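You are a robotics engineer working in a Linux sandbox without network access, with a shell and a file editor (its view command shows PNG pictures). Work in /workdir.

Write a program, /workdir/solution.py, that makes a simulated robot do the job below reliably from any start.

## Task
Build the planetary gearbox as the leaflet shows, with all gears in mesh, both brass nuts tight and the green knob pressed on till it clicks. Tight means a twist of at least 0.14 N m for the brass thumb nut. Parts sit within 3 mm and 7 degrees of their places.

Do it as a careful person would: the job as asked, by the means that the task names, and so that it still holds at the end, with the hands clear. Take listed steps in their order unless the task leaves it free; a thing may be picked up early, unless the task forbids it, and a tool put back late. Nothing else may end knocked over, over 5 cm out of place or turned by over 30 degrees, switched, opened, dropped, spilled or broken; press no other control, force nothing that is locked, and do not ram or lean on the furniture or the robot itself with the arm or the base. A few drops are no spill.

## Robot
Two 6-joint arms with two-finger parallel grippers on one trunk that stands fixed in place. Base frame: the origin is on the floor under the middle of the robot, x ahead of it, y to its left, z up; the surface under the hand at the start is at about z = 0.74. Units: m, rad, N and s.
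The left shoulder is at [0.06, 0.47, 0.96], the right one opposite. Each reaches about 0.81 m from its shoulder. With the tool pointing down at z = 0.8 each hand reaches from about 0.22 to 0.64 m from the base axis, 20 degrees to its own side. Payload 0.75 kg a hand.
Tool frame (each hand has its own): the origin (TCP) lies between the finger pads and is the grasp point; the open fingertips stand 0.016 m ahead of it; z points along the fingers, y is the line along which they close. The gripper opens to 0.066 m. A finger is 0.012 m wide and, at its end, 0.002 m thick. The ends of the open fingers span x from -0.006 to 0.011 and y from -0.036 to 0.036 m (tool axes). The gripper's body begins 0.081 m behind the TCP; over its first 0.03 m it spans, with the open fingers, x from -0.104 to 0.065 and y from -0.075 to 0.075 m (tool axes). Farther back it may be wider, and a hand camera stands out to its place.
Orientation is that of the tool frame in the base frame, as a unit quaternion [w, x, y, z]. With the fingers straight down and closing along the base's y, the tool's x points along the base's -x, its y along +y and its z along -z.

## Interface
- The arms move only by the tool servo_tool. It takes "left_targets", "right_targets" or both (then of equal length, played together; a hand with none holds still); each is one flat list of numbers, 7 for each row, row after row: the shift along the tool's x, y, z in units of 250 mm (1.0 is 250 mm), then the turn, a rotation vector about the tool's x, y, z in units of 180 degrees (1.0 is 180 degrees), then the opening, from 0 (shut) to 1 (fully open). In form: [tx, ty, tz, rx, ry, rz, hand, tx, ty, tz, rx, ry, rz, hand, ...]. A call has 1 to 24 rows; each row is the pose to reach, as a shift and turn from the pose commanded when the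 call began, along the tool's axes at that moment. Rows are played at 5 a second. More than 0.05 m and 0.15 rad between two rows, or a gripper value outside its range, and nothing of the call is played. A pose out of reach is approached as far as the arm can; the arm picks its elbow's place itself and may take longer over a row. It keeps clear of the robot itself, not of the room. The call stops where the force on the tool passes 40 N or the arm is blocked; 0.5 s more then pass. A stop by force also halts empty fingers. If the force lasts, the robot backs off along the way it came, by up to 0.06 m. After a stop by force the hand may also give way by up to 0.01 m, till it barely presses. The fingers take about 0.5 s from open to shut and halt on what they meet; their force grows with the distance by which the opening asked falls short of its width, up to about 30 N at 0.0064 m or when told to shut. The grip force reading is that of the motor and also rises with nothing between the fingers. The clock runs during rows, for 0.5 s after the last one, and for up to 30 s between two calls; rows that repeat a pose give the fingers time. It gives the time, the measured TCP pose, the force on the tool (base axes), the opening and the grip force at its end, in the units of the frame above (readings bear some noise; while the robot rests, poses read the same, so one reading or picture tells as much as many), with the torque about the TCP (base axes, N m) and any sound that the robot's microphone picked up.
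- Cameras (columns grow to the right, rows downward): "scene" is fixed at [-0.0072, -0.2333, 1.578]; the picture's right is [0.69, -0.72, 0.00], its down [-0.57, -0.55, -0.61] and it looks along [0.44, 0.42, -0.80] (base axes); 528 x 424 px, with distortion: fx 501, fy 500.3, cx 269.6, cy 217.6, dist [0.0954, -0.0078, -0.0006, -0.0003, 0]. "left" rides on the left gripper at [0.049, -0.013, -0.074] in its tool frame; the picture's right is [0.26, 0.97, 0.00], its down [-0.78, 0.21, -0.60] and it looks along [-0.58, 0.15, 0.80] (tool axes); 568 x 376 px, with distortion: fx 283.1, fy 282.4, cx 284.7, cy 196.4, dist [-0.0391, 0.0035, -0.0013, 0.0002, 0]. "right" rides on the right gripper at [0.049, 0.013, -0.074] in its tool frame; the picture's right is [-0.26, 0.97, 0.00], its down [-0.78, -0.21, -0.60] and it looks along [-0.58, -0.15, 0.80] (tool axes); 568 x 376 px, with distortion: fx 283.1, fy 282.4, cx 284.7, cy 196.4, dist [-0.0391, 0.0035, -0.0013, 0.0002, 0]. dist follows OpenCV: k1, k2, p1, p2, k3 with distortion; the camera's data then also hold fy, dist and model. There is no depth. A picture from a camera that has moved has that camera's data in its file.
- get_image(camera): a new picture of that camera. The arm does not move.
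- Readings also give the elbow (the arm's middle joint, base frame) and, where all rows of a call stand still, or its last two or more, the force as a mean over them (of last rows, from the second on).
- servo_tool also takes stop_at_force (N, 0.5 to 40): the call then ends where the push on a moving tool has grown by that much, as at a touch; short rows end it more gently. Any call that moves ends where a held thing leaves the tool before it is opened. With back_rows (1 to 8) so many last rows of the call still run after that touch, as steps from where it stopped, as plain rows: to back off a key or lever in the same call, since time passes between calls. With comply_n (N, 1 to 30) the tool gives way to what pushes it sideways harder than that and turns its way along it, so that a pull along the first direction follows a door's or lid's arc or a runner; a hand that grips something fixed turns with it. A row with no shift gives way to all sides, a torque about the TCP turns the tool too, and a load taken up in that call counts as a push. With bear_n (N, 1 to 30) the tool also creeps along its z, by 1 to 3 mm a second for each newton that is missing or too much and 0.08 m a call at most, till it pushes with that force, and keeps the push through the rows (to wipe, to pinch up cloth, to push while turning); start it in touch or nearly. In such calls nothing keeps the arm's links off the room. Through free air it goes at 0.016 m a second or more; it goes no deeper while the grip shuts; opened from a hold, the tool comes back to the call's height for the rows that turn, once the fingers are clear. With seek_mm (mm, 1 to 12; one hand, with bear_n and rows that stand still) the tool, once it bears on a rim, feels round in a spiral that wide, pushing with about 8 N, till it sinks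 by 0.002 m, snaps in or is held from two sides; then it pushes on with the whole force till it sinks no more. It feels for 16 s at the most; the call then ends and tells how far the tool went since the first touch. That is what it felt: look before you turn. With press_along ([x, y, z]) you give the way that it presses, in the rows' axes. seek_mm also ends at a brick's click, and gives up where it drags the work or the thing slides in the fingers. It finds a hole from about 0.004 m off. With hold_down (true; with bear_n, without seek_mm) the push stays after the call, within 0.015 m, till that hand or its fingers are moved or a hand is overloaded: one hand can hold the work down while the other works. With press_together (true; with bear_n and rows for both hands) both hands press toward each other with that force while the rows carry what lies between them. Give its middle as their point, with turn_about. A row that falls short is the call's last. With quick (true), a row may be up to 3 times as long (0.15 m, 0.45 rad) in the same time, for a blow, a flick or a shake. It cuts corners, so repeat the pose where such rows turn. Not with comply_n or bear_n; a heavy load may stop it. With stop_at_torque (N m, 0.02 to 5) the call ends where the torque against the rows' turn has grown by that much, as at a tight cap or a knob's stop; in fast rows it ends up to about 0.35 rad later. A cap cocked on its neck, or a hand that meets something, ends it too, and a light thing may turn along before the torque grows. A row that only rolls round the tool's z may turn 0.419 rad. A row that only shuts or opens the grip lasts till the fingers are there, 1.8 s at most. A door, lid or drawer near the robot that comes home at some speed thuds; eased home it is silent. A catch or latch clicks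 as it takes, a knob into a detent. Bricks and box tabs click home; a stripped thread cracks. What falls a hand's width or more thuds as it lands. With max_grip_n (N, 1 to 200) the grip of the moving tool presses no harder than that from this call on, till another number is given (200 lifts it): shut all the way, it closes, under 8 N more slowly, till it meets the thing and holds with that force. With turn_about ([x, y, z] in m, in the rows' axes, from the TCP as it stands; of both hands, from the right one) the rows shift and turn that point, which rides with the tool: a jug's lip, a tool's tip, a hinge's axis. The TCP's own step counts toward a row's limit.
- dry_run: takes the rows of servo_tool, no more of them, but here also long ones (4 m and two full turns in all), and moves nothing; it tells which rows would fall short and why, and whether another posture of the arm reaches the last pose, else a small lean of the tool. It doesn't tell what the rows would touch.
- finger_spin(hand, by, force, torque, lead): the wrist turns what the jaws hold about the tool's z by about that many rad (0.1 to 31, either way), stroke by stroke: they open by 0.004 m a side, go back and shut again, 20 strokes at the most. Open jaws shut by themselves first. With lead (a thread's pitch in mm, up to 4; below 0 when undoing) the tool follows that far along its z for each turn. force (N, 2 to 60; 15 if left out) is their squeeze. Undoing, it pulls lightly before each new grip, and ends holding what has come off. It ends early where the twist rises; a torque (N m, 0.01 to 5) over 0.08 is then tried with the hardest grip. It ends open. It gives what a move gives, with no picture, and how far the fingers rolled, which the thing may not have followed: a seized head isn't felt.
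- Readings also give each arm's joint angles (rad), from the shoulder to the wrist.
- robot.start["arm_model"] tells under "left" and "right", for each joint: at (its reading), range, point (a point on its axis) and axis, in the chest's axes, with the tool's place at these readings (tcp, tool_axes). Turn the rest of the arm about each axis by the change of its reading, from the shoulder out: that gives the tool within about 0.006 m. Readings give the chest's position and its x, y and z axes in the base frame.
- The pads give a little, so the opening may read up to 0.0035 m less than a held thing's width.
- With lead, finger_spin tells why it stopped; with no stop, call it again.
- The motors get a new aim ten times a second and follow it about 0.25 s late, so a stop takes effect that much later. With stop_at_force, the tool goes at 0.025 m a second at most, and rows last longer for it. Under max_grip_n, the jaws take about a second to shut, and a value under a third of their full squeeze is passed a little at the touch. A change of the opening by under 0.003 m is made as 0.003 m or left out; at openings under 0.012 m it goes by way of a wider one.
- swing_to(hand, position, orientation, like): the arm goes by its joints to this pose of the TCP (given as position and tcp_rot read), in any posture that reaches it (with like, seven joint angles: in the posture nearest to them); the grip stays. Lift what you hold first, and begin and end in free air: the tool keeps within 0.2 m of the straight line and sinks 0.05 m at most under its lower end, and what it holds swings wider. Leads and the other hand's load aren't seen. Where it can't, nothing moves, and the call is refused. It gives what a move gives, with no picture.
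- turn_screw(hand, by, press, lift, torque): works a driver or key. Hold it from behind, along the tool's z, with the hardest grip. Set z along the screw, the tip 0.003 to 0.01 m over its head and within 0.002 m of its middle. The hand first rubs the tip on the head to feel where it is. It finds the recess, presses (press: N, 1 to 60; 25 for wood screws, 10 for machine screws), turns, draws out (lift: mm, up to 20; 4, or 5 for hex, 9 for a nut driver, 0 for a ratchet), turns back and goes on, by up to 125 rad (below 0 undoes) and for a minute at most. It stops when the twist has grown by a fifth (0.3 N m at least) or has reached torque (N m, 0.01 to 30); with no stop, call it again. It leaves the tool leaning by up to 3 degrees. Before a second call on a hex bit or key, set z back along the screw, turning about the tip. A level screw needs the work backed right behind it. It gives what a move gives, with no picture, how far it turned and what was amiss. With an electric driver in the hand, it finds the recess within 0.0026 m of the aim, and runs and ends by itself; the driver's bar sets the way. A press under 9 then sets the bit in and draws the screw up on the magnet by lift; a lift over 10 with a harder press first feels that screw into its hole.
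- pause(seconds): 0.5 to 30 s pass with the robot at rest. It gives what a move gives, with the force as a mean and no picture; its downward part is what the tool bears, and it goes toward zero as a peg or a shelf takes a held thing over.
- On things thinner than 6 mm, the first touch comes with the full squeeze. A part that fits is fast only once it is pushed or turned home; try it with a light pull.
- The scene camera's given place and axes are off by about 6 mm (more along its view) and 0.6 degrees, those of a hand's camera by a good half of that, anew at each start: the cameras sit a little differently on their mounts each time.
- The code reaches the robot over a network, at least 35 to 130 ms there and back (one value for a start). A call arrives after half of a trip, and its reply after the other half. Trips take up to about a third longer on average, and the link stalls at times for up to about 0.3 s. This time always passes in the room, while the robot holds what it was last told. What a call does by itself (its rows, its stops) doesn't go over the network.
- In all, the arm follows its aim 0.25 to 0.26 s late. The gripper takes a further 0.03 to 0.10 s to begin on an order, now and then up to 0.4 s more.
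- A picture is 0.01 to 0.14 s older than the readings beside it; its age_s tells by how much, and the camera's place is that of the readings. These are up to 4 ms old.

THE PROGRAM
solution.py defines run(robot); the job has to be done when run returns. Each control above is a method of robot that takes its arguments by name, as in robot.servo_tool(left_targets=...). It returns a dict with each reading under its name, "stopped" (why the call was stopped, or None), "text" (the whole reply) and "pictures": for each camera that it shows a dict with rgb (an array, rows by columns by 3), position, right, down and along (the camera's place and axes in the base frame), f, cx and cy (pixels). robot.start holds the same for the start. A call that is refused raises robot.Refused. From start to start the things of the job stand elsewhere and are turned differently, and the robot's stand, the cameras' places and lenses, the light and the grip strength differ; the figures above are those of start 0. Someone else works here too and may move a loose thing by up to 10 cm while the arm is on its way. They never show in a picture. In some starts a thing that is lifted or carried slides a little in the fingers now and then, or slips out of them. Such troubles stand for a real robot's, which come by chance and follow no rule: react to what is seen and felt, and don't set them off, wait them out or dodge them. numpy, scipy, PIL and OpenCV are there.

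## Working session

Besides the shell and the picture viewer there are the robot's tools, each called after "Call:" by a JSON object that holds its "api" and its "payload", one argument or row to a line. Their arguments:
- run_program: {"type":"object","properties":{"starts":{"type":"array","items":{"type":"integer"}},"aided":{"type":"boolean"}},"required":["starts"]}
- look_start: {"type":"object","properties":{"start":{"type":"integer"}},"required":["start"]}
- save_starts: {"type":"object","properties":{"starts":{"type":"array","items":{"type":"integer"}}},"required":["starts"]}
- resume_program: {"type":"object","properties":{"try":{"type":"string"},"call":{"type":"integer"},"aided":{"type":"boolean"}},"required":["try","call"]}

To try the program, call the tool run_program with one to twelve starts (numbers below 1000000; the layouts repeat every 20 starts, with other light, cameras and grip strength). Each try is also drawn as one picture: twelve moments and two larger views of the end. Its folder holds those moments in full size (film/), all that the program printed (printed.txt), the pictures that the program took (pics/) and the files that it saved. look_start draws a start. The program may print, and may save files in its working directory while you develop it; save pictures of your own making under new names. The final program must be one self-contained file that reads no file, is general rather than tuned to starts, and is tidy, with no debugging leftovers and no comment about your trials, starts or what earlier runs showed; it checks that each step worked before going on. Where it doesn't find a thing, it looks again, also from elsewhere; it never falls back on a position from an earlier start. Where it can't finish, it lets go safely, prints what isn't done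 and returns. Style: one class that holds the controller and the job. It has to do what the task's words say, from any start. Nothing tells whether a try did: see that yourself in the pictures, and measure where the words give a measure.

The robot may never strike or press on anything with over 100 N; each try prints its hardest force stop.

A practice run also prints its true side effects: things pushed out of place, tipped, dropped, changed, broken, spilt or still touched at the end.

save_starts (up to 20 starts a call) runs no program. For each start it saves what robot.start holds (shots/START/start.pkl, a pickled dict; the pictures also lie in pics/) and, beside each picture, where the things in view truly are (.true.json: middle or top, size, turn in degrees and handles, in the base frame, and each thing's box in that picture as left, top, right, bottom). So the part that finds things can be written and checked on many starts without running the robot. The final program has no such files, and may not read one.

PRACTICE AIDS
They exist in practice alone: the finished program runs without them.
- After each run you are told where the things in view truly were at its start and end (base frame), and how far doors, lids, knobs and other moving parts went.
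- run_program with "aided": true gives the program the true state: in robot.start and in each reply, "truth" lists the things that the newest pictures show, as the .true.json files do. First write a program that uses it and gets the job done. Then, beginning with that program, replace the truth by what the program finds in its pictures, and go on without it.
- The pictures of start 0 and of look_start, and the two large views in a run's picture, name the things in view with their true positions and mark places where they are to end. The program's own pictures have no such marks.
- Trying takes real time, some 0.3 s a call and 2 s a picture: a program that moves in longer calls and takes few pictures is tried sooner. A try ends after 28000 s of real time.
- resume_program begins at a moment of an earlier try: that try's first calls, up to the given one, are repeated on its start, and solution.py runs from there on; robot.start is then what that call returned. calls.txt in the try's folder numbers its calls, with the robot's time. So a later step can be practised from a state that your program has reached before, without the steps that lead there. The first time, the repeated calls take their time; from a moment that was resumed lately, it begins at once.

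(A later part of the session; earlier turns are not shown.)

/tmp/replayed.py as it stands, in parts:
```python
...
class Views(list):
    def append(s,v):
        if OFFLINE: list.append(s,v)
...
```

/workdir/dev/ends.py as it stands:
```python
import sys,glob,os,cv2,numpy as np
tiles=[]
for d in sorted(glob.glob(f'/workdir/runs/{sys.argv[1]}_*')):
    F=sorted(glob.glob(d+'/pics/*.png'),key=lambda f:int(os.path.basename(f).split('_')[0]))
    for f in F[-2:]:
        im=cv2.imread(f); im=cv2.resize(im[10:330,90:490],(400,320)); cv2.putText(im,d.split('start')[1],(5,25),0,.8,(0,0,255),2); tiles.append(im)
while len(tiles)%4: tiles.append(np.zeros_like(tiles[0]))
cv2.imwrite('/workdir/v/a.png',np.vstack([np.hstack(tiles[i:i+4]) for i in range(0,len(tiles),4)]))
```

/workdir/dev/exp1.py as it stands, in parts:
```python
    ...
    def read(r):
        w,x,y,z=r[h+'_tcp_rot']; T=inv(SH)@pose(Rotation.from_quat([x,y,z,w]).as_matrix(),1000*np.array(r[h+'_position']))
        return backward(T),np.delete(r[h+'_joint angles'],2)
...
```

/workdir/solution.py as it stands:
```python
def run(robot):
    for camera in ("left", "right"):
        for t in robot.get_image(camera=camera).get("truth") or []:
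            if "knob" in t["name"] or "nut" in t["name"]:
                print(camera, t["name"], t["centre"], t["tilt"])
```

Call:
{"api": "resume_program", "payload": {
  "try": "runs/051_start216",
  "call": 1213,
  "aided": true
}}

```text
start 216: the program ran to its end; ended at 2207 s after 2 calls; force stops 0; side effects: none; picture: runs/053_start216/film.png
truly, at the start (base frame, m): black ball bearing middle [0.39, 0.408, 0.744], turned 14.0 degrees; teal planet carrier middle [0.337, 0.323, 0.762], turned -113.0 degrees; steel planet axle middle [0.256, -0.03, 0.745], turned 86.0 degrees; orange planet gear middle [0.292, 0.079, 0.755], turned 130.0 degrees; steel planet axle middle [0.362, 0.226, 0.764], turned -98.0 degrees; orange planet gear middle [0.288, -0.165, 0.754], turned 97.0 degrees; steel planet axle middle [0.411, 0.315, 0.764], turned 111.0 degrees; orange planet gear middle [0.35, -0.115, 0.759], turned 105.0 degrees; grey ring gear middle [0.492, 0.265, 0.759], turned -90.0 degrees; yellow sun gear middle [0.357, -0.232, 0.775], turned 176.0 degrees; white gearbox cover middle [0.518, -0.195, 0.758], turned 15.0 degrees; brass thumb nut middle [0.332, -0.06, 0.758], turned -90.0 degrees; brass thumb nut middle [0.399, -0.081, 0.758], turned -46.0 degrees; green drive knob middle [0.284, -0.252, 0.747], turned -54.0 degrees; black gearbox housing middle [0.43, 0.07, 0.779], turned -90.0 degrees; gearbox kit board middle [0.43, 0.07, 0.75], turned -90.0 degrees
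truly, at the end (base frame, m): steel planet axle middle [0.436, 0.042, 0.78], turned -96.0 degrees; orange planet gear middle [0.452, 0.091, 0.783], turned 20.0 degrees; steel planet axle middle [0.452, 0.091, 0.78], turned -76.0 degrees; orange planet gear middle [0.436, 0.042, 0.783], turned -9.0 degrees; steel planet axle middle [0.401, 0.081, 0.78], turned 70.0 degrees; orange planet gear middle [0.402, 0.08, 0.783], turned -159.0 degrees; grey ring gear middle [0.43, 0.071, 0.783], turned 90.0 degrees; yellow sun gear middle [0.43, 0.071, 0.792], turned 79.0 degrees; white gearbox cover middle [0.43, 0.071, 0.796], turned 90.0 degrees; brass thumb nut middle [0.43, 0.133, 0.805], turned -180.0 degrees; brass thumb nut middle [0.43, 0.009, 0.805], turned -48.0 degrees; green drive knob middle [0.43, 0.071, 0.812], turned 113.0 degrees; black gearbox housing middle [0.43, 0.071, 0.779], turned -90.0 degrees; gearbox kit board middle [0.43, 0.071, 0.75], turned -90.0 degrees; leaflet middle [0.677, 0.172, 0.873], turned -89.0 degrees; blue cloth middle [0.614, 0.515, 0.763], its own corners [[0.537, 0.538, 0.741], [0.544, 0.426, 0.747], [0.691, 0.549, 0.741], [0.598, 0.576, 0.758]], 21% lying open
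left brass thumb nut [0.43, 0.133, 0.805] 0
left brass thumb nut [0.43, 0.009, 0.805] 0
left green drive knob [0.43, 0.071, 0.812] 0
right brass thumb nut [0.43, 0.133, 0.805] 0
right brass thumb nut [0.43, 0.009, 0.805] 0
right green drive knob [0.43, 0.071, 0.812] 0
```

```bash
cd /workdir; cp /tmp/final_050.py solution.py; cmp solution.py runs/051_start216/solution.py && echo restored; python - <<'E'
import glob,re
for f in sorted(glob.glob('runs/049*/said.txt')):
    for blk in open(f).read().split('== screw')[1:]:
        head=blk.split('\n')[0]; L=[l for l in blk.split('SNAP nut')[0].split('\n') if ' stroke ' in l]
        Y=[(int(re.search(r'stroke (\d+)',l).group(1)),re.search(r'yaw (\S+)',l).group(1)) for l in L if 'yaw' in l]
        print(f[5:17],head,len(L),' '.join(f'{a}:{float(y):.0f}' for a,y in Y[-9:]))
E
```

```text
restored
049_start321  left 60 -40.00 0.90 45 54:53 54:52 54:51 54:50 54:50 54:49 54:49 54:48 54:47
049_start321  right 72 -35.00 1.02 39 54:-129 54:-132 54:-132 54:-133 54:-134 54:-134 54:-135 54:-135 54:-136
049_start322  left 120 -30.00 1.00 28 54:156 54:155 54:154 54:154 54:153 54:153 54:152 54:151 54:151
049_start322  left 270 -0.00 1.31 14 270:-15 270:76 270:166 12:152 36:140 36:139 36:139 36:138 36:138
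049_start326  left 132 -30.00 1.01 26 54:152 54:151 54:151 54:150 54:150 54:149 54:149 54:148 54:148
049_start326  left 66 -35.00 0.96 42 54:104 54:103 54:103 54:102 54:101 54:101 54:100 54:100 54:99
049_start327  left 102 -35.00 1.02 31 54:-47 54:-48 54:-48 54:-49 54:-49 54:-50 54:-50 54:-51 54:-51
049_start327  left 48 -40.00 0.84 55 48:-48 48:-49 48:-49 48:-50 48:-50 48:-51 48:-52 48:-52 48:-53
049_start329  right 144 -25.00 1.02 25 54:162 54:161 54:160 54:159 54:158 54:158 54:157 54:156 54:156
049_start329  left 270 -0.00 1.14 14 270:177 270:-93 270:-3 12:-15 36:-30 6:-27 36:-30 36:-31 36:-32
049_start333  left 168 -15.00 1.02 23 54:150 54:149 54:148 54:148 54:147 54:147 54:146 54:146 54:145
049_start333  left 270 -0.00 1.52 14 270:115 270:-154 270:-62 12:-77 36:-88 12:-92 36:-93 36:-94 36:-96
049_start334  left 270 -0.00 1.16 14 270:45 270:136 270:-133 30:-162 36:-169 0:-169 36:-169 36:-170 36:-171
049_start334  left 126 -30.00 1.01 27 54:-131 54:-133 54:-134 54:-134 54:-135 54:-136 54:-136 54:-137 54:-137
049_start335  left 270 -0.00 1.00 20 0:-31 36:-31 36:-32 6:-32 36:-33 36:-33 36:-34 36:-35 36:-35
049_start335  left 96 -35.00 1.05 32 54:-35 54:-36 54:-39 54:-40 54:-40 54:-41 54:-41 54:-42 54:-42
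```

Call:
{"api": "run_program", "payload": {
  "starts": [404,405,406,407,421,426,427,435],
  "aided": false
}}

```text
start 404: the program ran to its end; ended at 2410 s after 1289 calls; force stops 0; side effects: none; picture: runs/054_start404/film.png
truly, at the start (base frame, m): black ball bearing middle [0.465, 0.132, 0.756], turned 76.0 degrees; teal planet carrier middle [0.387, 0.128, 0.749], turned 167.0 degrees; steel planet axle middle [0.518, 0.296, 0.752], turned -96.0 degrees; orange planet gear middle [0.495, -0.15, 0.759], turned -90.0 degrees; steel planet axle middle [0.39, 0.014, 0.752], turned 32.0 degrees; orange planet gear middle [0.44, -0.297, 0.759], turned -68.0 degrees; steel planet axle middle [0.555, 0.075, 0.764], turned 145.0 degrees; orange planet gear middle [0.495, -0.26, 0.759], turned -90.0 degrees; grey ring gear middle [0.618, 0.174, 0.759], turned 155.0 degrees; yellow sun gear middle [0.515, -0.4, 0.763], turned 159.0 degrees; white gearbox cover middle [0.592, -0.225, 0.758], turned -90.0 degrees; brass thumb nut middle [0.435, -0.131, 0.758], turned 47.0 degrees; brass thumb nut middle [0.386, -0.269, 0.746], turned -178.0 degrees; green drive knob middle [0.394, -0.209, 0.756], turned -2.0 degrees; black gearbox housing middle [0.53, -0.03, 0.779], turned -90.0 degrees; gearbox kit board middle [0.53, -0.03, 0.75], turned -90.0 degrees
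truly, at the end (base frame, m): teal planet carrier middle [0.538, -0.027, 0.767], turned -60.0 degrees; steel planet axle middle [0.557, -0.016, 0.78], turned -50.0 degrees; orange planet gear middle [0.557, -0.016, 0.783], turned -133.0 degrees; steel planet axle middle [0.532, -0.061, 0.78], turned 17.0 degrees; orange planet gear middle [0.506, -0.016, 0.783], turned 167.0 degrees; steel planet axle middle [0.506, -0.016, 0.78], turned -177.0 degrees; orange planet gear middle [0.531, -0.06, 0.783], turned -105.0 degrees; grey ring gear middle [0.531, -0.03, 0.783], turned 90.0 degrees; yellow sun gear middle [0.531, -0.031, 0.792], turned 89.0 degrees; white gearbox cover middle [0.531, -0.03, 0.796], turned -90.0 degrees; brass thumb nut middle [0.531, 0.032, 0.805], turned -50.0 degrees; brass thumb nut middle [0.531, -0.092, 0.805], turned -23.0 degrees; green drive knob middle [0.531, -0.031, 0.812], turned -93.0 degrees
Trying again: the cover slipped out of the fingers.
The gearbox is built.

start 405: the program ran to its end; ended at 2345 s after 1250 calls; force stops 0; side effects: none; picture: runs/054_start405/film.png
truly, at the start (base frame, m): black ball bearing middle [0.55, 0.358, 0.756], turned -19.0 degrees; teal planet carrier middle [0.473, 0.386, 0.76], turned 11.0 degrees; steel planet axle middle [0.529, 0.312, 0.764], turned -135.0 degrees; orange planet gear middle [0.468, 0.193, 0.759], turned 90.0 degrees; steel planet axle middle [0.48, 0.244, 0.764], turned 34.0 degrees; orange planet gear middle [0.495, -0.105, 0.759], turned -90.0 degrees; steel planet axle middle [0.395, 0.139, 0.752], turned -123.0 degrees; orange planet gear middle [0.495, -0.16, 0.759], turned -90.0 degrees; grey ring gear middle [0.632, 0.265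, 0.759], turned 177.0 degrees; yellow sun gear middle [0.412, -0.235, 0.775], turned 13.0 degrees; white gearbox cover middle [0.617, -0.134, 0.758], turned 151.0 degrees; brass thumb nut middle [0.361, 0.033, 0.746], turned -164.0 degrees; brass thumb nut middle [0.432, -0.115, 0.758], turned -90.0 degrees; green drive knob middle [0.423, -0.172, 0.759], turned 173.0 degrees; black gearbox housing middle [0.53, 0.07, 0.779], turned -90.0 degrees; gearbox kit board middle [0.53, 0.07, 0.75], turned -90.0 degrees
truly, at the end (base frame, m): teal planet carrier middle [0.534, 0.064, 0.767], turned -151.0 degrees; orange planet gear middle [0.546, 0.096, 0.783], turned -13.0 degrees; steel planet axle middle [0.546, 0.097, 0.78], turned 142.0 degrees; orange planet gear middle [0.501, 0.071, 0.783], turned -71.0 degrees; orange planet gear middle [0.545, 0.045, 0.783], turned -103.0 degrees; grey ring gear middle [0.53, 0.07, 0.783], turned 90.0 degrees; yellow sun gear middle [0.53, 0.071, 0.792], turned 145.0 degrees; white gearbox cover middle [0.53, 0.071, 0.796], turned 90.0 degrees; brass thumb nut middle [0.53, 0.009, 0.805], turned 119.0 degrees; brass thumb nut middle [0.53, 0.133, 0.805], turned -42.0 degrees; green drive knob middle [0.53, 0.071, 0.812], turned 89.0 degrees
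The gearbox is built.

start 406: the program ran to its end; ended at 2704 s after 1392 calls; force stops 0; side effects: none; picture: runs/054_start406/film.png
truly, at the start (base frame, m): black ball bearing middle [0.596, 0.426, 0.756], turned 56.0 degrees; teal planet carrier middle [0.454, 0.246, 0.76], turned -174.0 degrees; steel planet axle middle [0.405, 0.375, 0.745], turned 87.0 degrees; orange planet gear middle [0.537, 0.01, 0.759], turned -169.0 degrees; steel planet axle middle [0.563, 0.226, 0.764], turned -117.0 degrees; orange planet gear middle [0.545, -0.055, 0.759], turned -90.0 degrees; steel planet axle middle [0.439, 0.084, 0.752], turned 101.0 degrees; orange planet gear middle [0.525, -0.129, 0.759], turned -126.0 degrees; grey ring gear middle [0.642, 0.315, 0.759], turned -90.0 degrees; yellow sun gear middle [0.473, -0.191, 0.775], turned -82.0 degrees; white gearbox cover middle [0.642, -0.075, 0.758], turned -90.0 degrees; brass thumb nut middle [0.477, 0.004, 0.758], turned 83.0 degrees; brass thumb nut middle [0.436, -0.143, 0.746], turned 87.0 degrees; green drive knob middle [0.433, -0.086, 0.753], turned -123.0 degrees; black gearbox housing middle [0.58, 0.12, 0.779], turned -90.0 degrees; gearbox kit board middle [0.58, 0.12, 0.75], turned -90.0 degrees
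truly, at the end (base frame, m): black ball bearing middle [0.58, 0.119, 0.762], turned 63.0 degrees; teal planet carrier middle [0.585, 0.125, 0.767], turned -39.0 degrees; steel planet axle middle [0.551, 0.124, 0.78], turned 168.0 degrees; orange planet gear middle [0.592, 0.091, 0.783], turned 152.0 degrees; steel planet axle middle [0.599, 0.142, 0.78], turned 141.0 degrees; orange planet gear middle [0.551, 0.124, 0.783], turned -30.0 degrees; steel planet axle middle [0.591, 0.091, 0.78], turned 8.0 degrees; orange planet gear middle [0.599, 0.142, 0.783], turned -28.0 degrees; grey ring gear middle [0.581, 0.119, 0.783], turned -90.0 degrees; yellow sun gear middle [0.581, 0.119, 0.792], turned -94.0 degrees; white gearbox cover middle [0.58, 0.119, 0.796], turned -90.0 degrees; brass thumb nut middle [0.58, 0.057, 0.805], turned 41.0 degrees; brass thumb nut middle [0.58, 0.181, 0.805], turned 128.0 degrees; green drive knob middle [0.581, 0.119, 0.812], turned -178.0 degrees
The gearbox is built.

start 407: the program ran to its end; ended at 3967 s after 2175 calls; force stops 1, the hardest at 40 N; side effects: none; picture: runs/054_start407/film.png
truly, at the start (base frame, m): black ball bearing middle [0.535, 0.215, 0.756], turned -90.0 degrees; teal planet carrier middle [0.468, 0.399, 0.752], turned -138.0 degrees; steel planet axle middle [0.434, 0.071, 0.745], turned 142.0 degrees; orange planet gear middle [0.545, -0.05, 0.759], turned -90.0 degrees; steel planet axle middle [0.461, 0.279, 0.764], turned -37.0 degrees; orange planet gear middle [0.55, -0.161, 0.759], turned 156.0 degrees; steel planet axle middle [0.534, 0.173, 0.764], turned -5.0 degrees; orange planet gear middle [0.49, -0.114, 0.759], turned 42.0 degrees; grey ring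 gear middle [0.649, 0.236, 0.759], turned 11.0 degrees; yellow sun gear middle [0.598, -0.29, 0.763], turned 154.0 degrees; white gearbox cover middle [0.669, -0.147, 0.758], turned -58.0 degrees; brass thumb nut middle [0.459, -0.038, 0.758], turned -10.0 degrees; brass thumb nut middle [0.441, -0.076, 0.749], turned 91.0 degrees; green drive knob middle [0.473, -0.188, 0.759], turned -2.0 degrees; black gearbox housing middle [0.58, 0.07, 0.779], turned -90.0 degrees; gearbox kit board middle [0.58, 0.07, 0.75], turned -90.0 degrees
truly, at the end (base frame, m): teal planet carrier middle [0.574, 0.07, 0.767], turned 83.0 degrees; steel planet axle middle [0.593, 0.041, 0.78], turned -154.0 degrees; orange planet gear middle [0.592, 0.041, 0.783], turned 149.0 degrees; orange planet gear middle [0.551, 0.073, 0.783], turned -180.0 degrees; steel planet axle middle [0.551, 0.073, 0.78], turned -136.0 degrees; orange planet gear middle [0.599, 0.093, 0.783], turned -178.0 degrees; grey ring gear middle [0.581, 0.069, 0.783], turned 90.0 degrees; yellow sun gear middle [0.581, 0.069, 0.792], turned -60.0 degrees; white gearbox cover middle [0.581, 0.069, 0.796], turned -90.0 degrees; brass thumb nut middle [0.58, 0.007, 0.805], turned -58.0 degrees; brass thumb nut middle [0.581, 0.131, 0.805], turned 107.0 degrees; green drive knob middle [0.581, 0.069, 0.812], turned -115.0 degrees
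Trying again: the bearing is not where it was.
Trying again: the bearing is not seen in its place.
Trying again: the planet does not go in.
Trying again: the hand does not get the planet to its place.
Trying again: the hand does not get the planet to its place.
The gearbox is built.

start 421: the program ran to its end; ended at 2978 s after 1557 calls; force stops 0; side effects: none; picture: runs/054_start421/film.png
truly, at the start (base frame, m): black ball bearing middle [0.539, 0.304, 0.744], turned -107.0 degrees; teal planet carrier middle [0.453, 0.267, 0.76], turned 88.0 degrees; steel planet axle middle [0.53, 0.09, 0.764], turned -21.0 degrees; orange planet gear middle [0.459, -0.164, 0.759], turned -11.0 degrees; steel planet axle middle [0.426, -0.009, 0.745], turned -88.0 degrees; orange planet gear middle [0.531, -0.195, 0.759], turned -70.0 degrees; steel planet axle middle [0.432, 0.041, 0.745], turned 91.0 degrees; orange planet gear middle [0.542, -0.273, 0.759], turned 85.0 degrees; grey ring gear middle [0.634, 0.188, 0.759], turned 83.0 degrees; yellow sun gear middle [0.507, -0.383, 0.763], turned -83.0 degrees; white gearbox cover middle [0.642, -0.225, 0.758], turned -90.0 degrees; brass thumb nut middle [0.411, -0.056, 0.746], turned 10.0 degrees; brass thumb nut middle [0.436, -0.247, 0.749], turned -2.0 degrees; green drive knob middle [0.434, -0.338, 0.753], turned 147.0 degrees; black gearbox housing middle [0.58, -0.03, 0.779], turned -90.0 degrees; gearbox kit board middle [0.58, -0.03, 0.75], turned -90.0 degrees
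truly, at the end (base frame, m): teal planet carrier middle [0.581, -0.037, 0.767], turned 176.0 degrees; steel planet axle middle [0.557, -0.013, 0.78], turned 48.0 degrees; orange planet gear middle [0.58, -0.059, 0.783], turned 112.0 degrees; steel planet axle middle [0.609, -0.016, 0.78], turned -145.0 degrees; orange planet gear middle [0.557, -0.013, 0.783], turned -158.0 degrees; steel planet axle middle [0.579, -0.059, 0.78], turned -82.0 degrees; orange planet gear middle [0.609, -0.016, 0.783], turned 141.0 degrees; grey ring gear middle [0.581, -0.03, 0.783], turned 90.0 degrees; yellow sun gear middle [0.582, -0.03, 0.792], turned 46.0 degrees; white gearbox cover middle [0.581, -0.03, 0.796], turned -91.0 degrees; brass thumb nut middle [0.582, 0.032, 0.805], turned -49.0 degrees; brass thumb nut middle [0.581, -0.092, 0.805], turned 132.0 degrees; green drive knob middle [0.582, -0.03, 0.812], turned -36.0 degrees
The gearbox is built.

start 426: the program ran to its end; ended at 2940 s after 1502 calls; force stops 0; side effects: none; picture: runs/054_start426/film.png
truly, at the start (base frame, m): black ball bearing middle [0.596, 0.426, 0.756], turned 56.0 degrees; teal planet carrier middle [0.454, 0.246, 0.76], turned -174.0 degrees; steel planet axle middle [0.405, 0.375, 0.745], turned 87.0 degrees; orange planet gear middle [0.537, 0.01, 0.759], turned -169.0 degrees; steel planet axle middle [0.563, 0.226, 0.764], turned -117.0 degrees; orange planet gear middle [0.545, -0.055, 0.759], turned -90.0 degrees; steel planet axle middle [0.439, 0.084, 0.752], turned 101.0 degrees; orange planet gear middle [0.525, -0.129, 0.759], turned -126.0 degrees; grey ring gear middle [0.642, 0.315, 0.759], turned -90.0 degrees; yellow sun gear middle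 [0.473, -0.191, 0.775], turned -82.0 degrees; white gearbox cover middle [0.642, -0.075, 0.758], turned -90.0 degrees; brass thumb nut middle [0.477, 0.004, 0.758], turned 83.0 degrees; brass thumb nut middle [0.436, -0.143, 0.746], turned 87.0 degrees; green drive knob middle [0.433, -0.086, 0.753], turned -123.0 degrees; black gearbox housing middle [0.58, 0.12, 0.779], turned -90.0 degrees; gearbox kit board middle [0.58, 0.12, 0.75], turned -90.0 degrees
truly, at the end (base frame, m): teal planet carrier middle [0.585, 0.125, 0.767], turned -31.0 degrees; steel planet axle middle [0.596, 0.093, 0.78], turned 109.0 degrees; orange planet gear middle [0.596, 0.093, 0.783], turned 135.0 degrees; orange planet gear middle [0.597, 0.144, 0.783], turned -44.0 degrees; steel planet axle middle [0.597, 0.144, 0.78], turned -107.0 degrees; orange planet gear middle [0.552, 0.12, 0.783], turned -46.0 degrees; grey ring gear middle [0.581, 0.119, 0.783], turned -90.0 degrees; yellow sun gear middle [0.582, 0.119, 0.792], turned 179.0 degrees; white gearbox cover middle [0.581, 0.119, 0.796], turned -90.0 degrees; brass thumb nut middle [0.581, 0.057, 0.805], turned 5.0 degrees; brass thumb nut middle [0.581, 0.181, 0.805], turned 76.0 degrees; green drive knob middle [0.582, 0.119, 0.812], turned -180.0 degrees
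Trying again: the cover slipped out of the fingers.
The gearbox is built.

start 427: the program ran to its end; ended at 3089 s after 1625 calls; force stops 0; side effects: none; picture: runs/054_start427/film.png
truly, at the start (base frame, m): black ball bearing middle [0.535, 0.215, 0.756], turned -90.0 degrees; teal planet carrier middle [0.468, 0.399, 0.752], turned -138.0 degrees; steel planet axle middle [0.434, 0.071, 0.745], turned 142.0 degrees; orange planet gear middle [0.545, -0.05, 0.759], turned -90.0 degrees; steel planet axle middle [0.461, 0.279, 0.764], turned -37.0 degrees; orange planet gear middle [0.55, -0.161, 0.759], turned 156.0 degrees; steel planet axle middle [0.534, 0.173, 0.764], turned -5.0 degrees; orange planet gear middle [0.49, -0.114, 0.759], turned 42.0 degrees; grey ring gear middle [0.649, 0.236, 0.759], turned 11.0 degrees; yellow sun gear middle [0.598, -0.29, 0.763], turned 154.0 degrees; white gearbox cover middle [0.669, -0.147, 0.758], turned -58.0 degrees; brass thumb nut middle [0.459, -0.038, 0.758], turned -10.0 degrees; brass thumb nut middle [0.441, -0.076, 0.749], turned 91.0 degrees; green drive knob middle [0.473, -0.188, 0.759], turned -2.0 degrees; black gearbox housing middle [0.58, 0.07, 0.779], turned -90.0 degrees; gearbox kit board middle [0.58, 0.07, 0.75], turned -90.0 degrees
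truly, at the end (base frame, m): black ball bearing middle [0.581, 0.07, 0.762], turned -30.0 degrees; teal planet carrier middle [0.574, 0.072, 0.767], turned 74.0 degrees; orange planet gear middle [0.602, 0.091, 0.783], turned -105.0 degrees; steel planet axle middle [0.603, 0.091, 0.78], turned 98.0 degrees; orange planet gear middle [0.589, 0.041, 0.783], turned -136.0 degrees; steel planet axle middle [0.552, 0.078, 0.78], turned 53.0 degrees; orange planet gear middle [0.552, 0.078, 0.783], turned 103.0 degrees; grey ring gear middle [0.581, 0.07, 0.783], turned 90.0 degrees; yellow sun gear middle [0.581, 0.07, 0.792], turned -59.0 degrees; white gearbox cover middle [0.581, 0.07, 0.796], turned -90.0 degrees; brass thumb nut middle [0.581, 0.131, 0.805], turned -55.0 degrees; brass thumb nut middle [0.58, 0.007, 0.805], turned -46.0 degrees; green drive knob middle [0.581, 0.07, 0.812], turned -138.0 degrees
The gearbox is built.

start 435: the program ran to its end; ended at 2694 s after 1407 calls; force stops 0; side effects: none; picture: runs/054_start435/film.png
truly, at the start (base frame, m): black ball bearing middle [0.502, 0.302, 0.756], turned 178.0 degrees; teal planet carrier middle [0.454, 0.425, 0.76], turned 127.0 degrees; steel planet axle middle [0.382, -0.002, 0.745], turned 91.0 degrees; orange planet gear middle [0.495, 0.0, 0.759], turned -90.0 degrees; steel planet axle middle [0.384, 0.253, 0.745], turned 91.0 degrees; orange planet gear middle [0.495, -0.055, 0.759], turned -90.0 degrees; steel planet axle middle [0.552, 0.216, 0.764], turned -134.0 degrees; orange planet gear middle [0.385, -0.186, 0.753], turned -50.0 degrees; grey ring gear middle [0.592, 0.315, 0.759], turned -90.0 degrees; yellow sun gear middle [0.611, -0.183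, 0.775], turned -150.0 degrees; white gearbox cover middle [0.592, -0.075, 0.758], turned -90.0 degrees; brass thumb nut middle [0.432, -0.01, 0.758], turned -90.0 degrees; brass thumb nut middle [0.387, -0.06, 0.746], turned 105.0 degrees; green drive knob middle [0.451, -0.109, 0.759], turned 80.0 degrees; black gearbox housing middle [0.53, 0.12, 0.779], turned -90.0 degrees; gearbox kit board middle [0.53, 0.12, 0.75], turned -90.0 degrees
truly, at the end (base frame, m): teal planet carrier middle [0.529, 0.127, 0.767], turned 2.0 degrees; steel planet axle middle [0.555, 0.105, 0.78], turned -156.0 degrees; orange planet gear middle [0.503, 0.104, 0.783], turned -168.0 degrees; steel planet axle middle [0.503, 0.104, 0.78], turned -151.0 degrees; orange planet gear middle [0.528, 0.15, 0.783], turned -19.0 degrees; orange planet gear middle [0.555, 0.106, 0.783], turned -18.0 degrees; grey ring gear middle [0.529, 0.12, 0.783], turned -90.0 degrees; yellow sun gear middle [0.529, 0.12, 0.792], turned -143.0 degrees; white gearbox cover middle [0.529, 0.12, 0.796], turned -90.0 degrees; brass thumb nut middle [0.529, 0.058, 0.805], turned -49.0 degrees; brass thumb nut middle [0.53, 0.182, 0.805], turned -38.0 degrees; green drive knob middle [0.529, 0.12, 0.812], turned 11.0 degrees
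Trying again: the bearing is not seen in its place.
Trying again: the axle does not go in.
The gearbox is built.
```

```bash
cd /workdir; python dev/ends.py 054; python - <<'E'
import glob,os,cv2,numpy as np
# the last pictures that show the housing from close by before the carrier comes to hide it
rows=[]
for run in ('050_start212','051_start403','054_start407','054_start435'):
    F=sorted(glob.glob(f'runs/{run}/pics/*.png'),key=lambda f:int(os.path.basename(f).split('_')[0]))
    F=[f for f in F if 'scene' not in f and 70<int(os.path.basename(f).split('_')[0])<600]; S=[]
    for f in F:
        im=cv2.imread(f); h=cv2.cvtColor(im,cv2.COLOR_BGR2HSV)
        teal=((h[...,0]>80)&(h[...,0]<98)&(h[...,1]>110)&(h[...,2]>50)).sum(); S.append(teal)
    k=next(i for i in range(len(S)-3) if min(S[i:i+4])>3000)
    T=[]
    for f in F[k-8:k+4:2]+[F[k+6],F[k+10]]:
        im=cv2.resize(cv2.imread(f)[0:330,90:490],(200,165),interpolation=cv2.INTER_AREA); cv2.putText(im,run[-3:]+' '+os.path.basename(f)[:3],(3,14),0,.45,(0,0,255),1); T.append(im)
    rows.append(np.hstack(T))
cv2.imwrite('v/b.png',np.vstack(rows))
E
cmp solution.py /tmp/final_050.py && echo same
```

```text
sameTraceback (most recent call last):
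  File "<stdin>", line 15, in <module>
    return _nx.concatenate(arrs, 0, dtype=dtype, casting=casting)
           ~~~~~~~~~~~~~~~^^^^^^^^^^^^^^^^^^^^^^^^^^^^^^^^^^^^^^^
ValueError: all the input array dimensions except for the concatenation axis must match exactly, but along dimension 1, the array at index 0 has size 1600 and the array at index 1 has size 400
```

```bash
cd /workdir && cmp solution.py /tmp/final_050.py && echo same && ls runs | tail -15 && sed -n 1,60p dev/strip.py
```

```text
same
051_start219
051_start400
051_start401
051_start402
051_start403
052_start212
053_start216
054_start404
054_start405
054_start406
054_start407
054_start421
054_start426
054_start427
054_start435
"""strip.py RUN first last step [cols]: contact sheet of a try's own pictures"""
import sys,glob,os,cv2,numpy as np
d=glob.glob(f'/workdir/runs/{sys.argv[1]}*')[0]; a,b,s=map(int,sys.argv[2:5]); C=int(sys.argv[5]) if len(sys.argv)>5 else 8
F=sorted(glob.glob(d+'/pics/*.png'),key=lambda f:int(os.path.basename(f).split('_')[0]))
F=[f for f in F if a<=int(os.path.basename(f).split('_')[0])<=b][::s]; W=1600//C; T=[]
for f in F:
    im=cv2.resize(cv2.imread(f)[20:320,110:470],(W,W*5//6),interpolation=cv2.INTER_AREA); cv2.putText(im,os.path.basename(f)[:-4],(3,14),0,.45,(0,0,255),1); T.append(im)
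while len(T)%C: T.append(np.zeros_like(T[0]))
cv2.imwrite('/workdir/v/'+(sys.argv[6] if len(sys.argv)>6 else 'a')+'.png',np.vstack([np.hstack(T[i:i+C]) for i in range(0,len(T),C)])); print(len(F))
```

View /workdir/v/a.png

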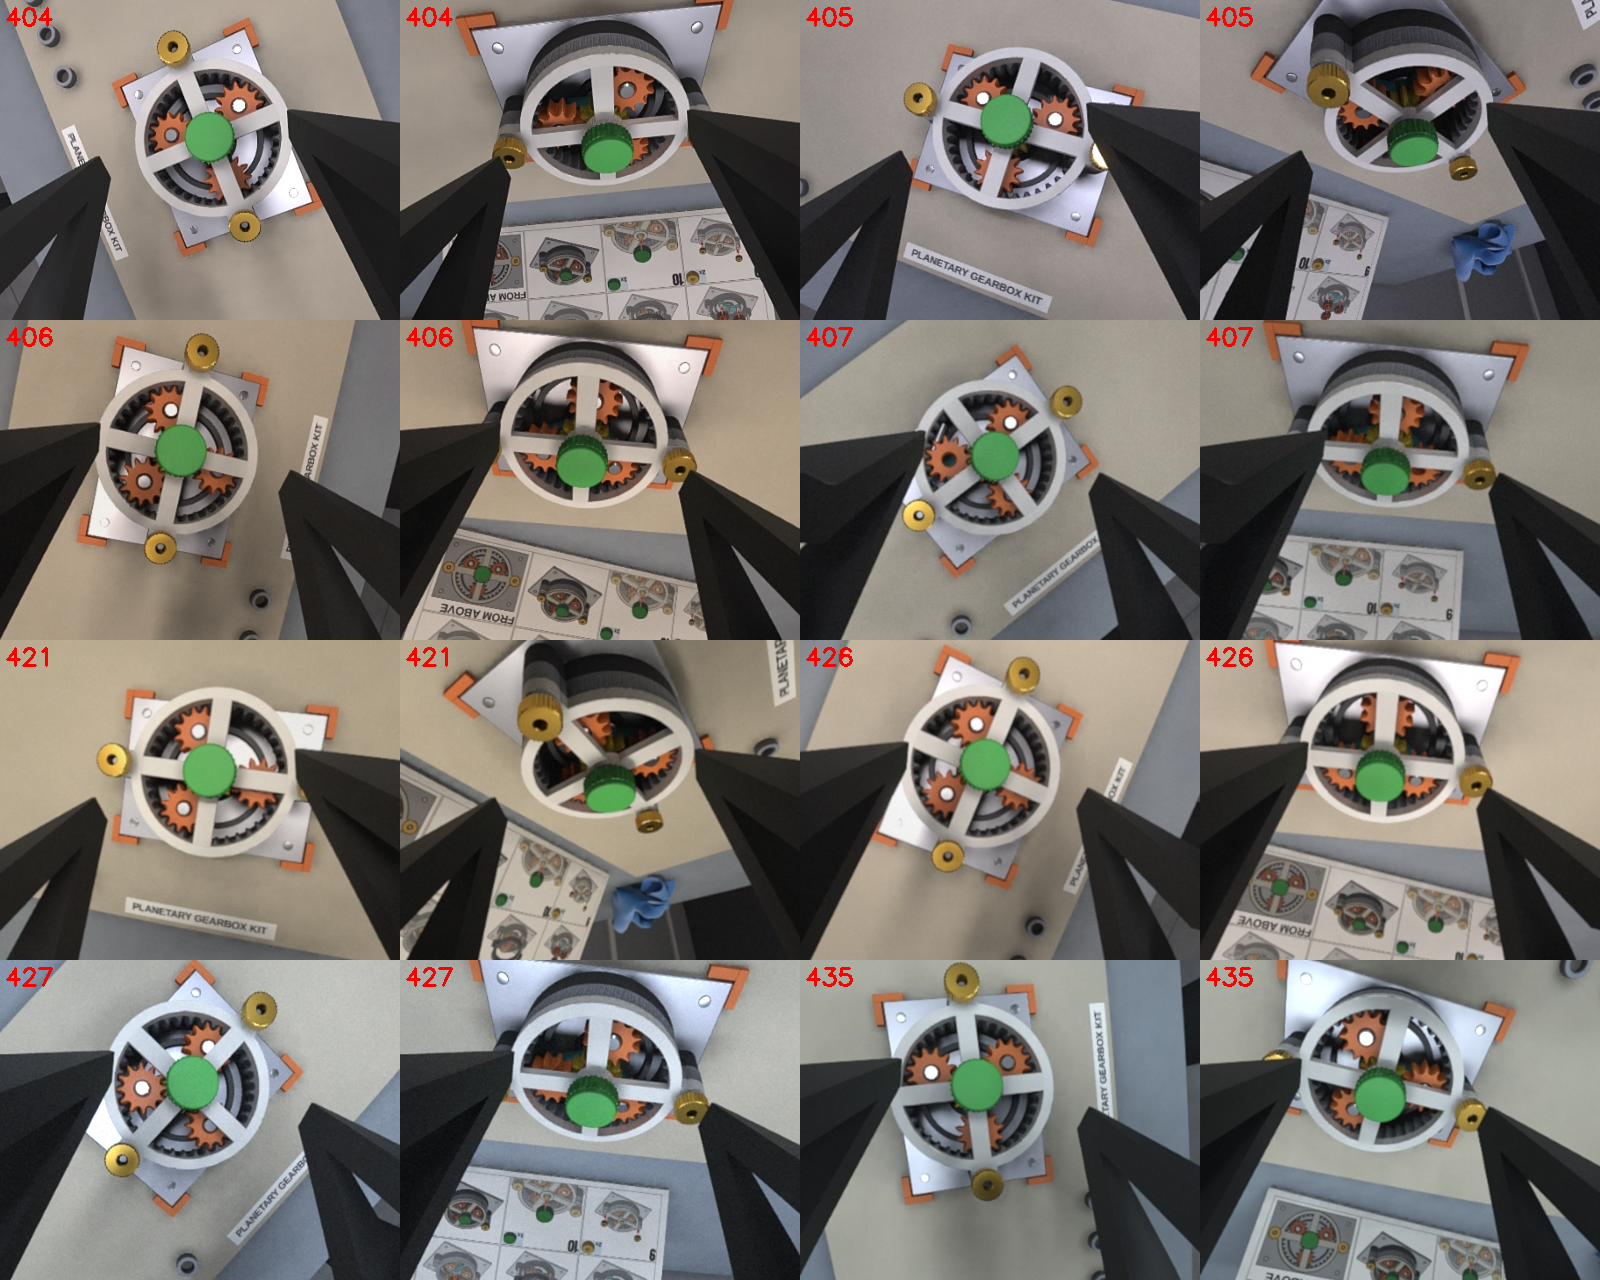

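```bash
cd /workdir && cat dev/ends.py; cat runs/054_start407/printed.txt | head -80; ls runs/054_start407; ls runs/054_start407/pics | wc -l; ls runs/054_start407/pics | sort -n | tail -20
```

```text
import sys,glob,os,cv2,numpy as np
tiles=[]
for d in sorted(glob.glob(f'/workdir/runs/{sys.argv[1]}_*')):
    F=sorted(glob.glob(d+'/pics/*.png'),key=lambda f:int(os.path.basename(f).split('_')[0]))
    for f in F[-2:]:
        im=cv2.imread(f); im=cv2.resize(im[10:330,90:490],(400,320)); cv2.putText(im,d.split('start')[1],(5,25),0,.8,(0,0,255),2); tiles.append(im)
while len(tiles)%4: tiles.append(np.zeros_like(tiles[0]))
cv2.imwrite('/workdir/v/a.png',np.vstack([np.hstack(tiles[i:i+4]) for i in range(0,len(tiles),4)]))
Trying again: the bearing is not where it was.
Trying again: the bearing is not seen in its place.
Trying again: the planet does not go in.
Trying again: the hand does not get the planet to its place.
Trying again: the hand does not get the planet to its place.
The gearbox is built.
calls.txt
film
film.png
pics
printed.txt
solution.py
1220
2222_left.json
2222_left.png
2224_left.json
2224_left.png
2226_left.json
2226_left.png
2228_left.json
2228_left.png
2230_left.json
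2230_left.png
2232_left.json
2232_left.png
2234_left.json
2234_left.png
2245_left.json
2245_left.png
2247_left.json
2247_left.png
2250_left.json
2250_left.png
```

```bash
cd /workdir && python -c "
import cv2,numpy as np
T=[]
for n in (2247,2250):
    im=cv2.imread(f'runs/054_start407/pics/{n}_left.png'); T.append(cv2.resize(im[50:250,180:380],None,fx=4,fy=4,interpolation=cv2.INTER_CUBIC))
cv2.imwrite('v/b.png',np.hstack(T))"; ls runs/054_start407/film; head -c 1500 runs/054_start407/calls.txt; wc solution.py
```

```text
00_0s.png
01_71s.png
02_204s.png
03_330s.png
04_639s.png
05_977s.png
06_1343s.png
07_1853s.png
08_2527s.png
09_2952s.png
10_3449s.png
11_3967s.png
1 2.4 s swing_to
2 4.4 s swing_to
3 4.5 s get_image
4 10.4 s servo_tool
5 13.6 s servo_tool
6 14.7 s servo_tool
7 14.8 s get_image
8 16.1 s servo_tool
9 16.2 s get_image
10 17.5 s servo_tool
11 17.6 s get_image
12 18.9 s servo_tool
13 18.9 s get_image
14 22.4 s servo_tool
15 22.4 s get_image
16 25.3 s servo_tool
17 25.4 s get_image
18 28.2 s servo_tool
19 28.3 s get_image
20 30.9 s servo_tool
21 31.0 s get_image
22 33.6 s servo_tool
23 33.7 s get_image
24 36.5 s servo_tool
25 36.6 s get_image
26 39.6 s servo_tool
27 39.7 s get_image
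28 45.1 s servo_tool
29 47.7 s servo_tool
30 53.1 s servo_tool
31 55.2 s servo_tool
32 56.4 s servo_tool
33 56.4 s get_image
34 58.2 s servo_tool
35 58.3 s get_image
36 60.0 s servo_tool
37 60.1 s get_image
38 61.4 s servo_tool
39 61.5 s get_image
40 65.0 s servo_tool
41 65.1 s get_image
42 68.0 s servo_tool
43 68.0 s get_image
44 70.7 s servo_tool
45 70.7 s get_image
46 73.6 s servo_tool
47 73.6 s get_image
48 76.3 s servo_tool
49 76.3 s get_image
50 79.0 s servo_tool
51 79.0 s get_image
52 81.9 s servo_tool
53 81.9 s get_image
54 112.3 s servo_tool
55 112.4 s get_image
56 116.0 s servo_tool
57 116.1 s get_image
58 122.4 s servo_tool
59 127.8 s servo_tool
60 129.3 s servo_tool
61 129.3 s get_image
62 132.2 s servo_tool
63 135.5 s servo_tool
64 135.5 s get_image
65 141.4 s servo_tool
66 142.3 s servo_tool
67 142.3 s get_image
68 146.8 s servo_tool
69 146.8 s get_image
70 151.0 s servo_tool
71 151.1 s get_image
72 157.1 s servo_tool
73 157.2 s get_  2389  15361 120921 solution.py
```

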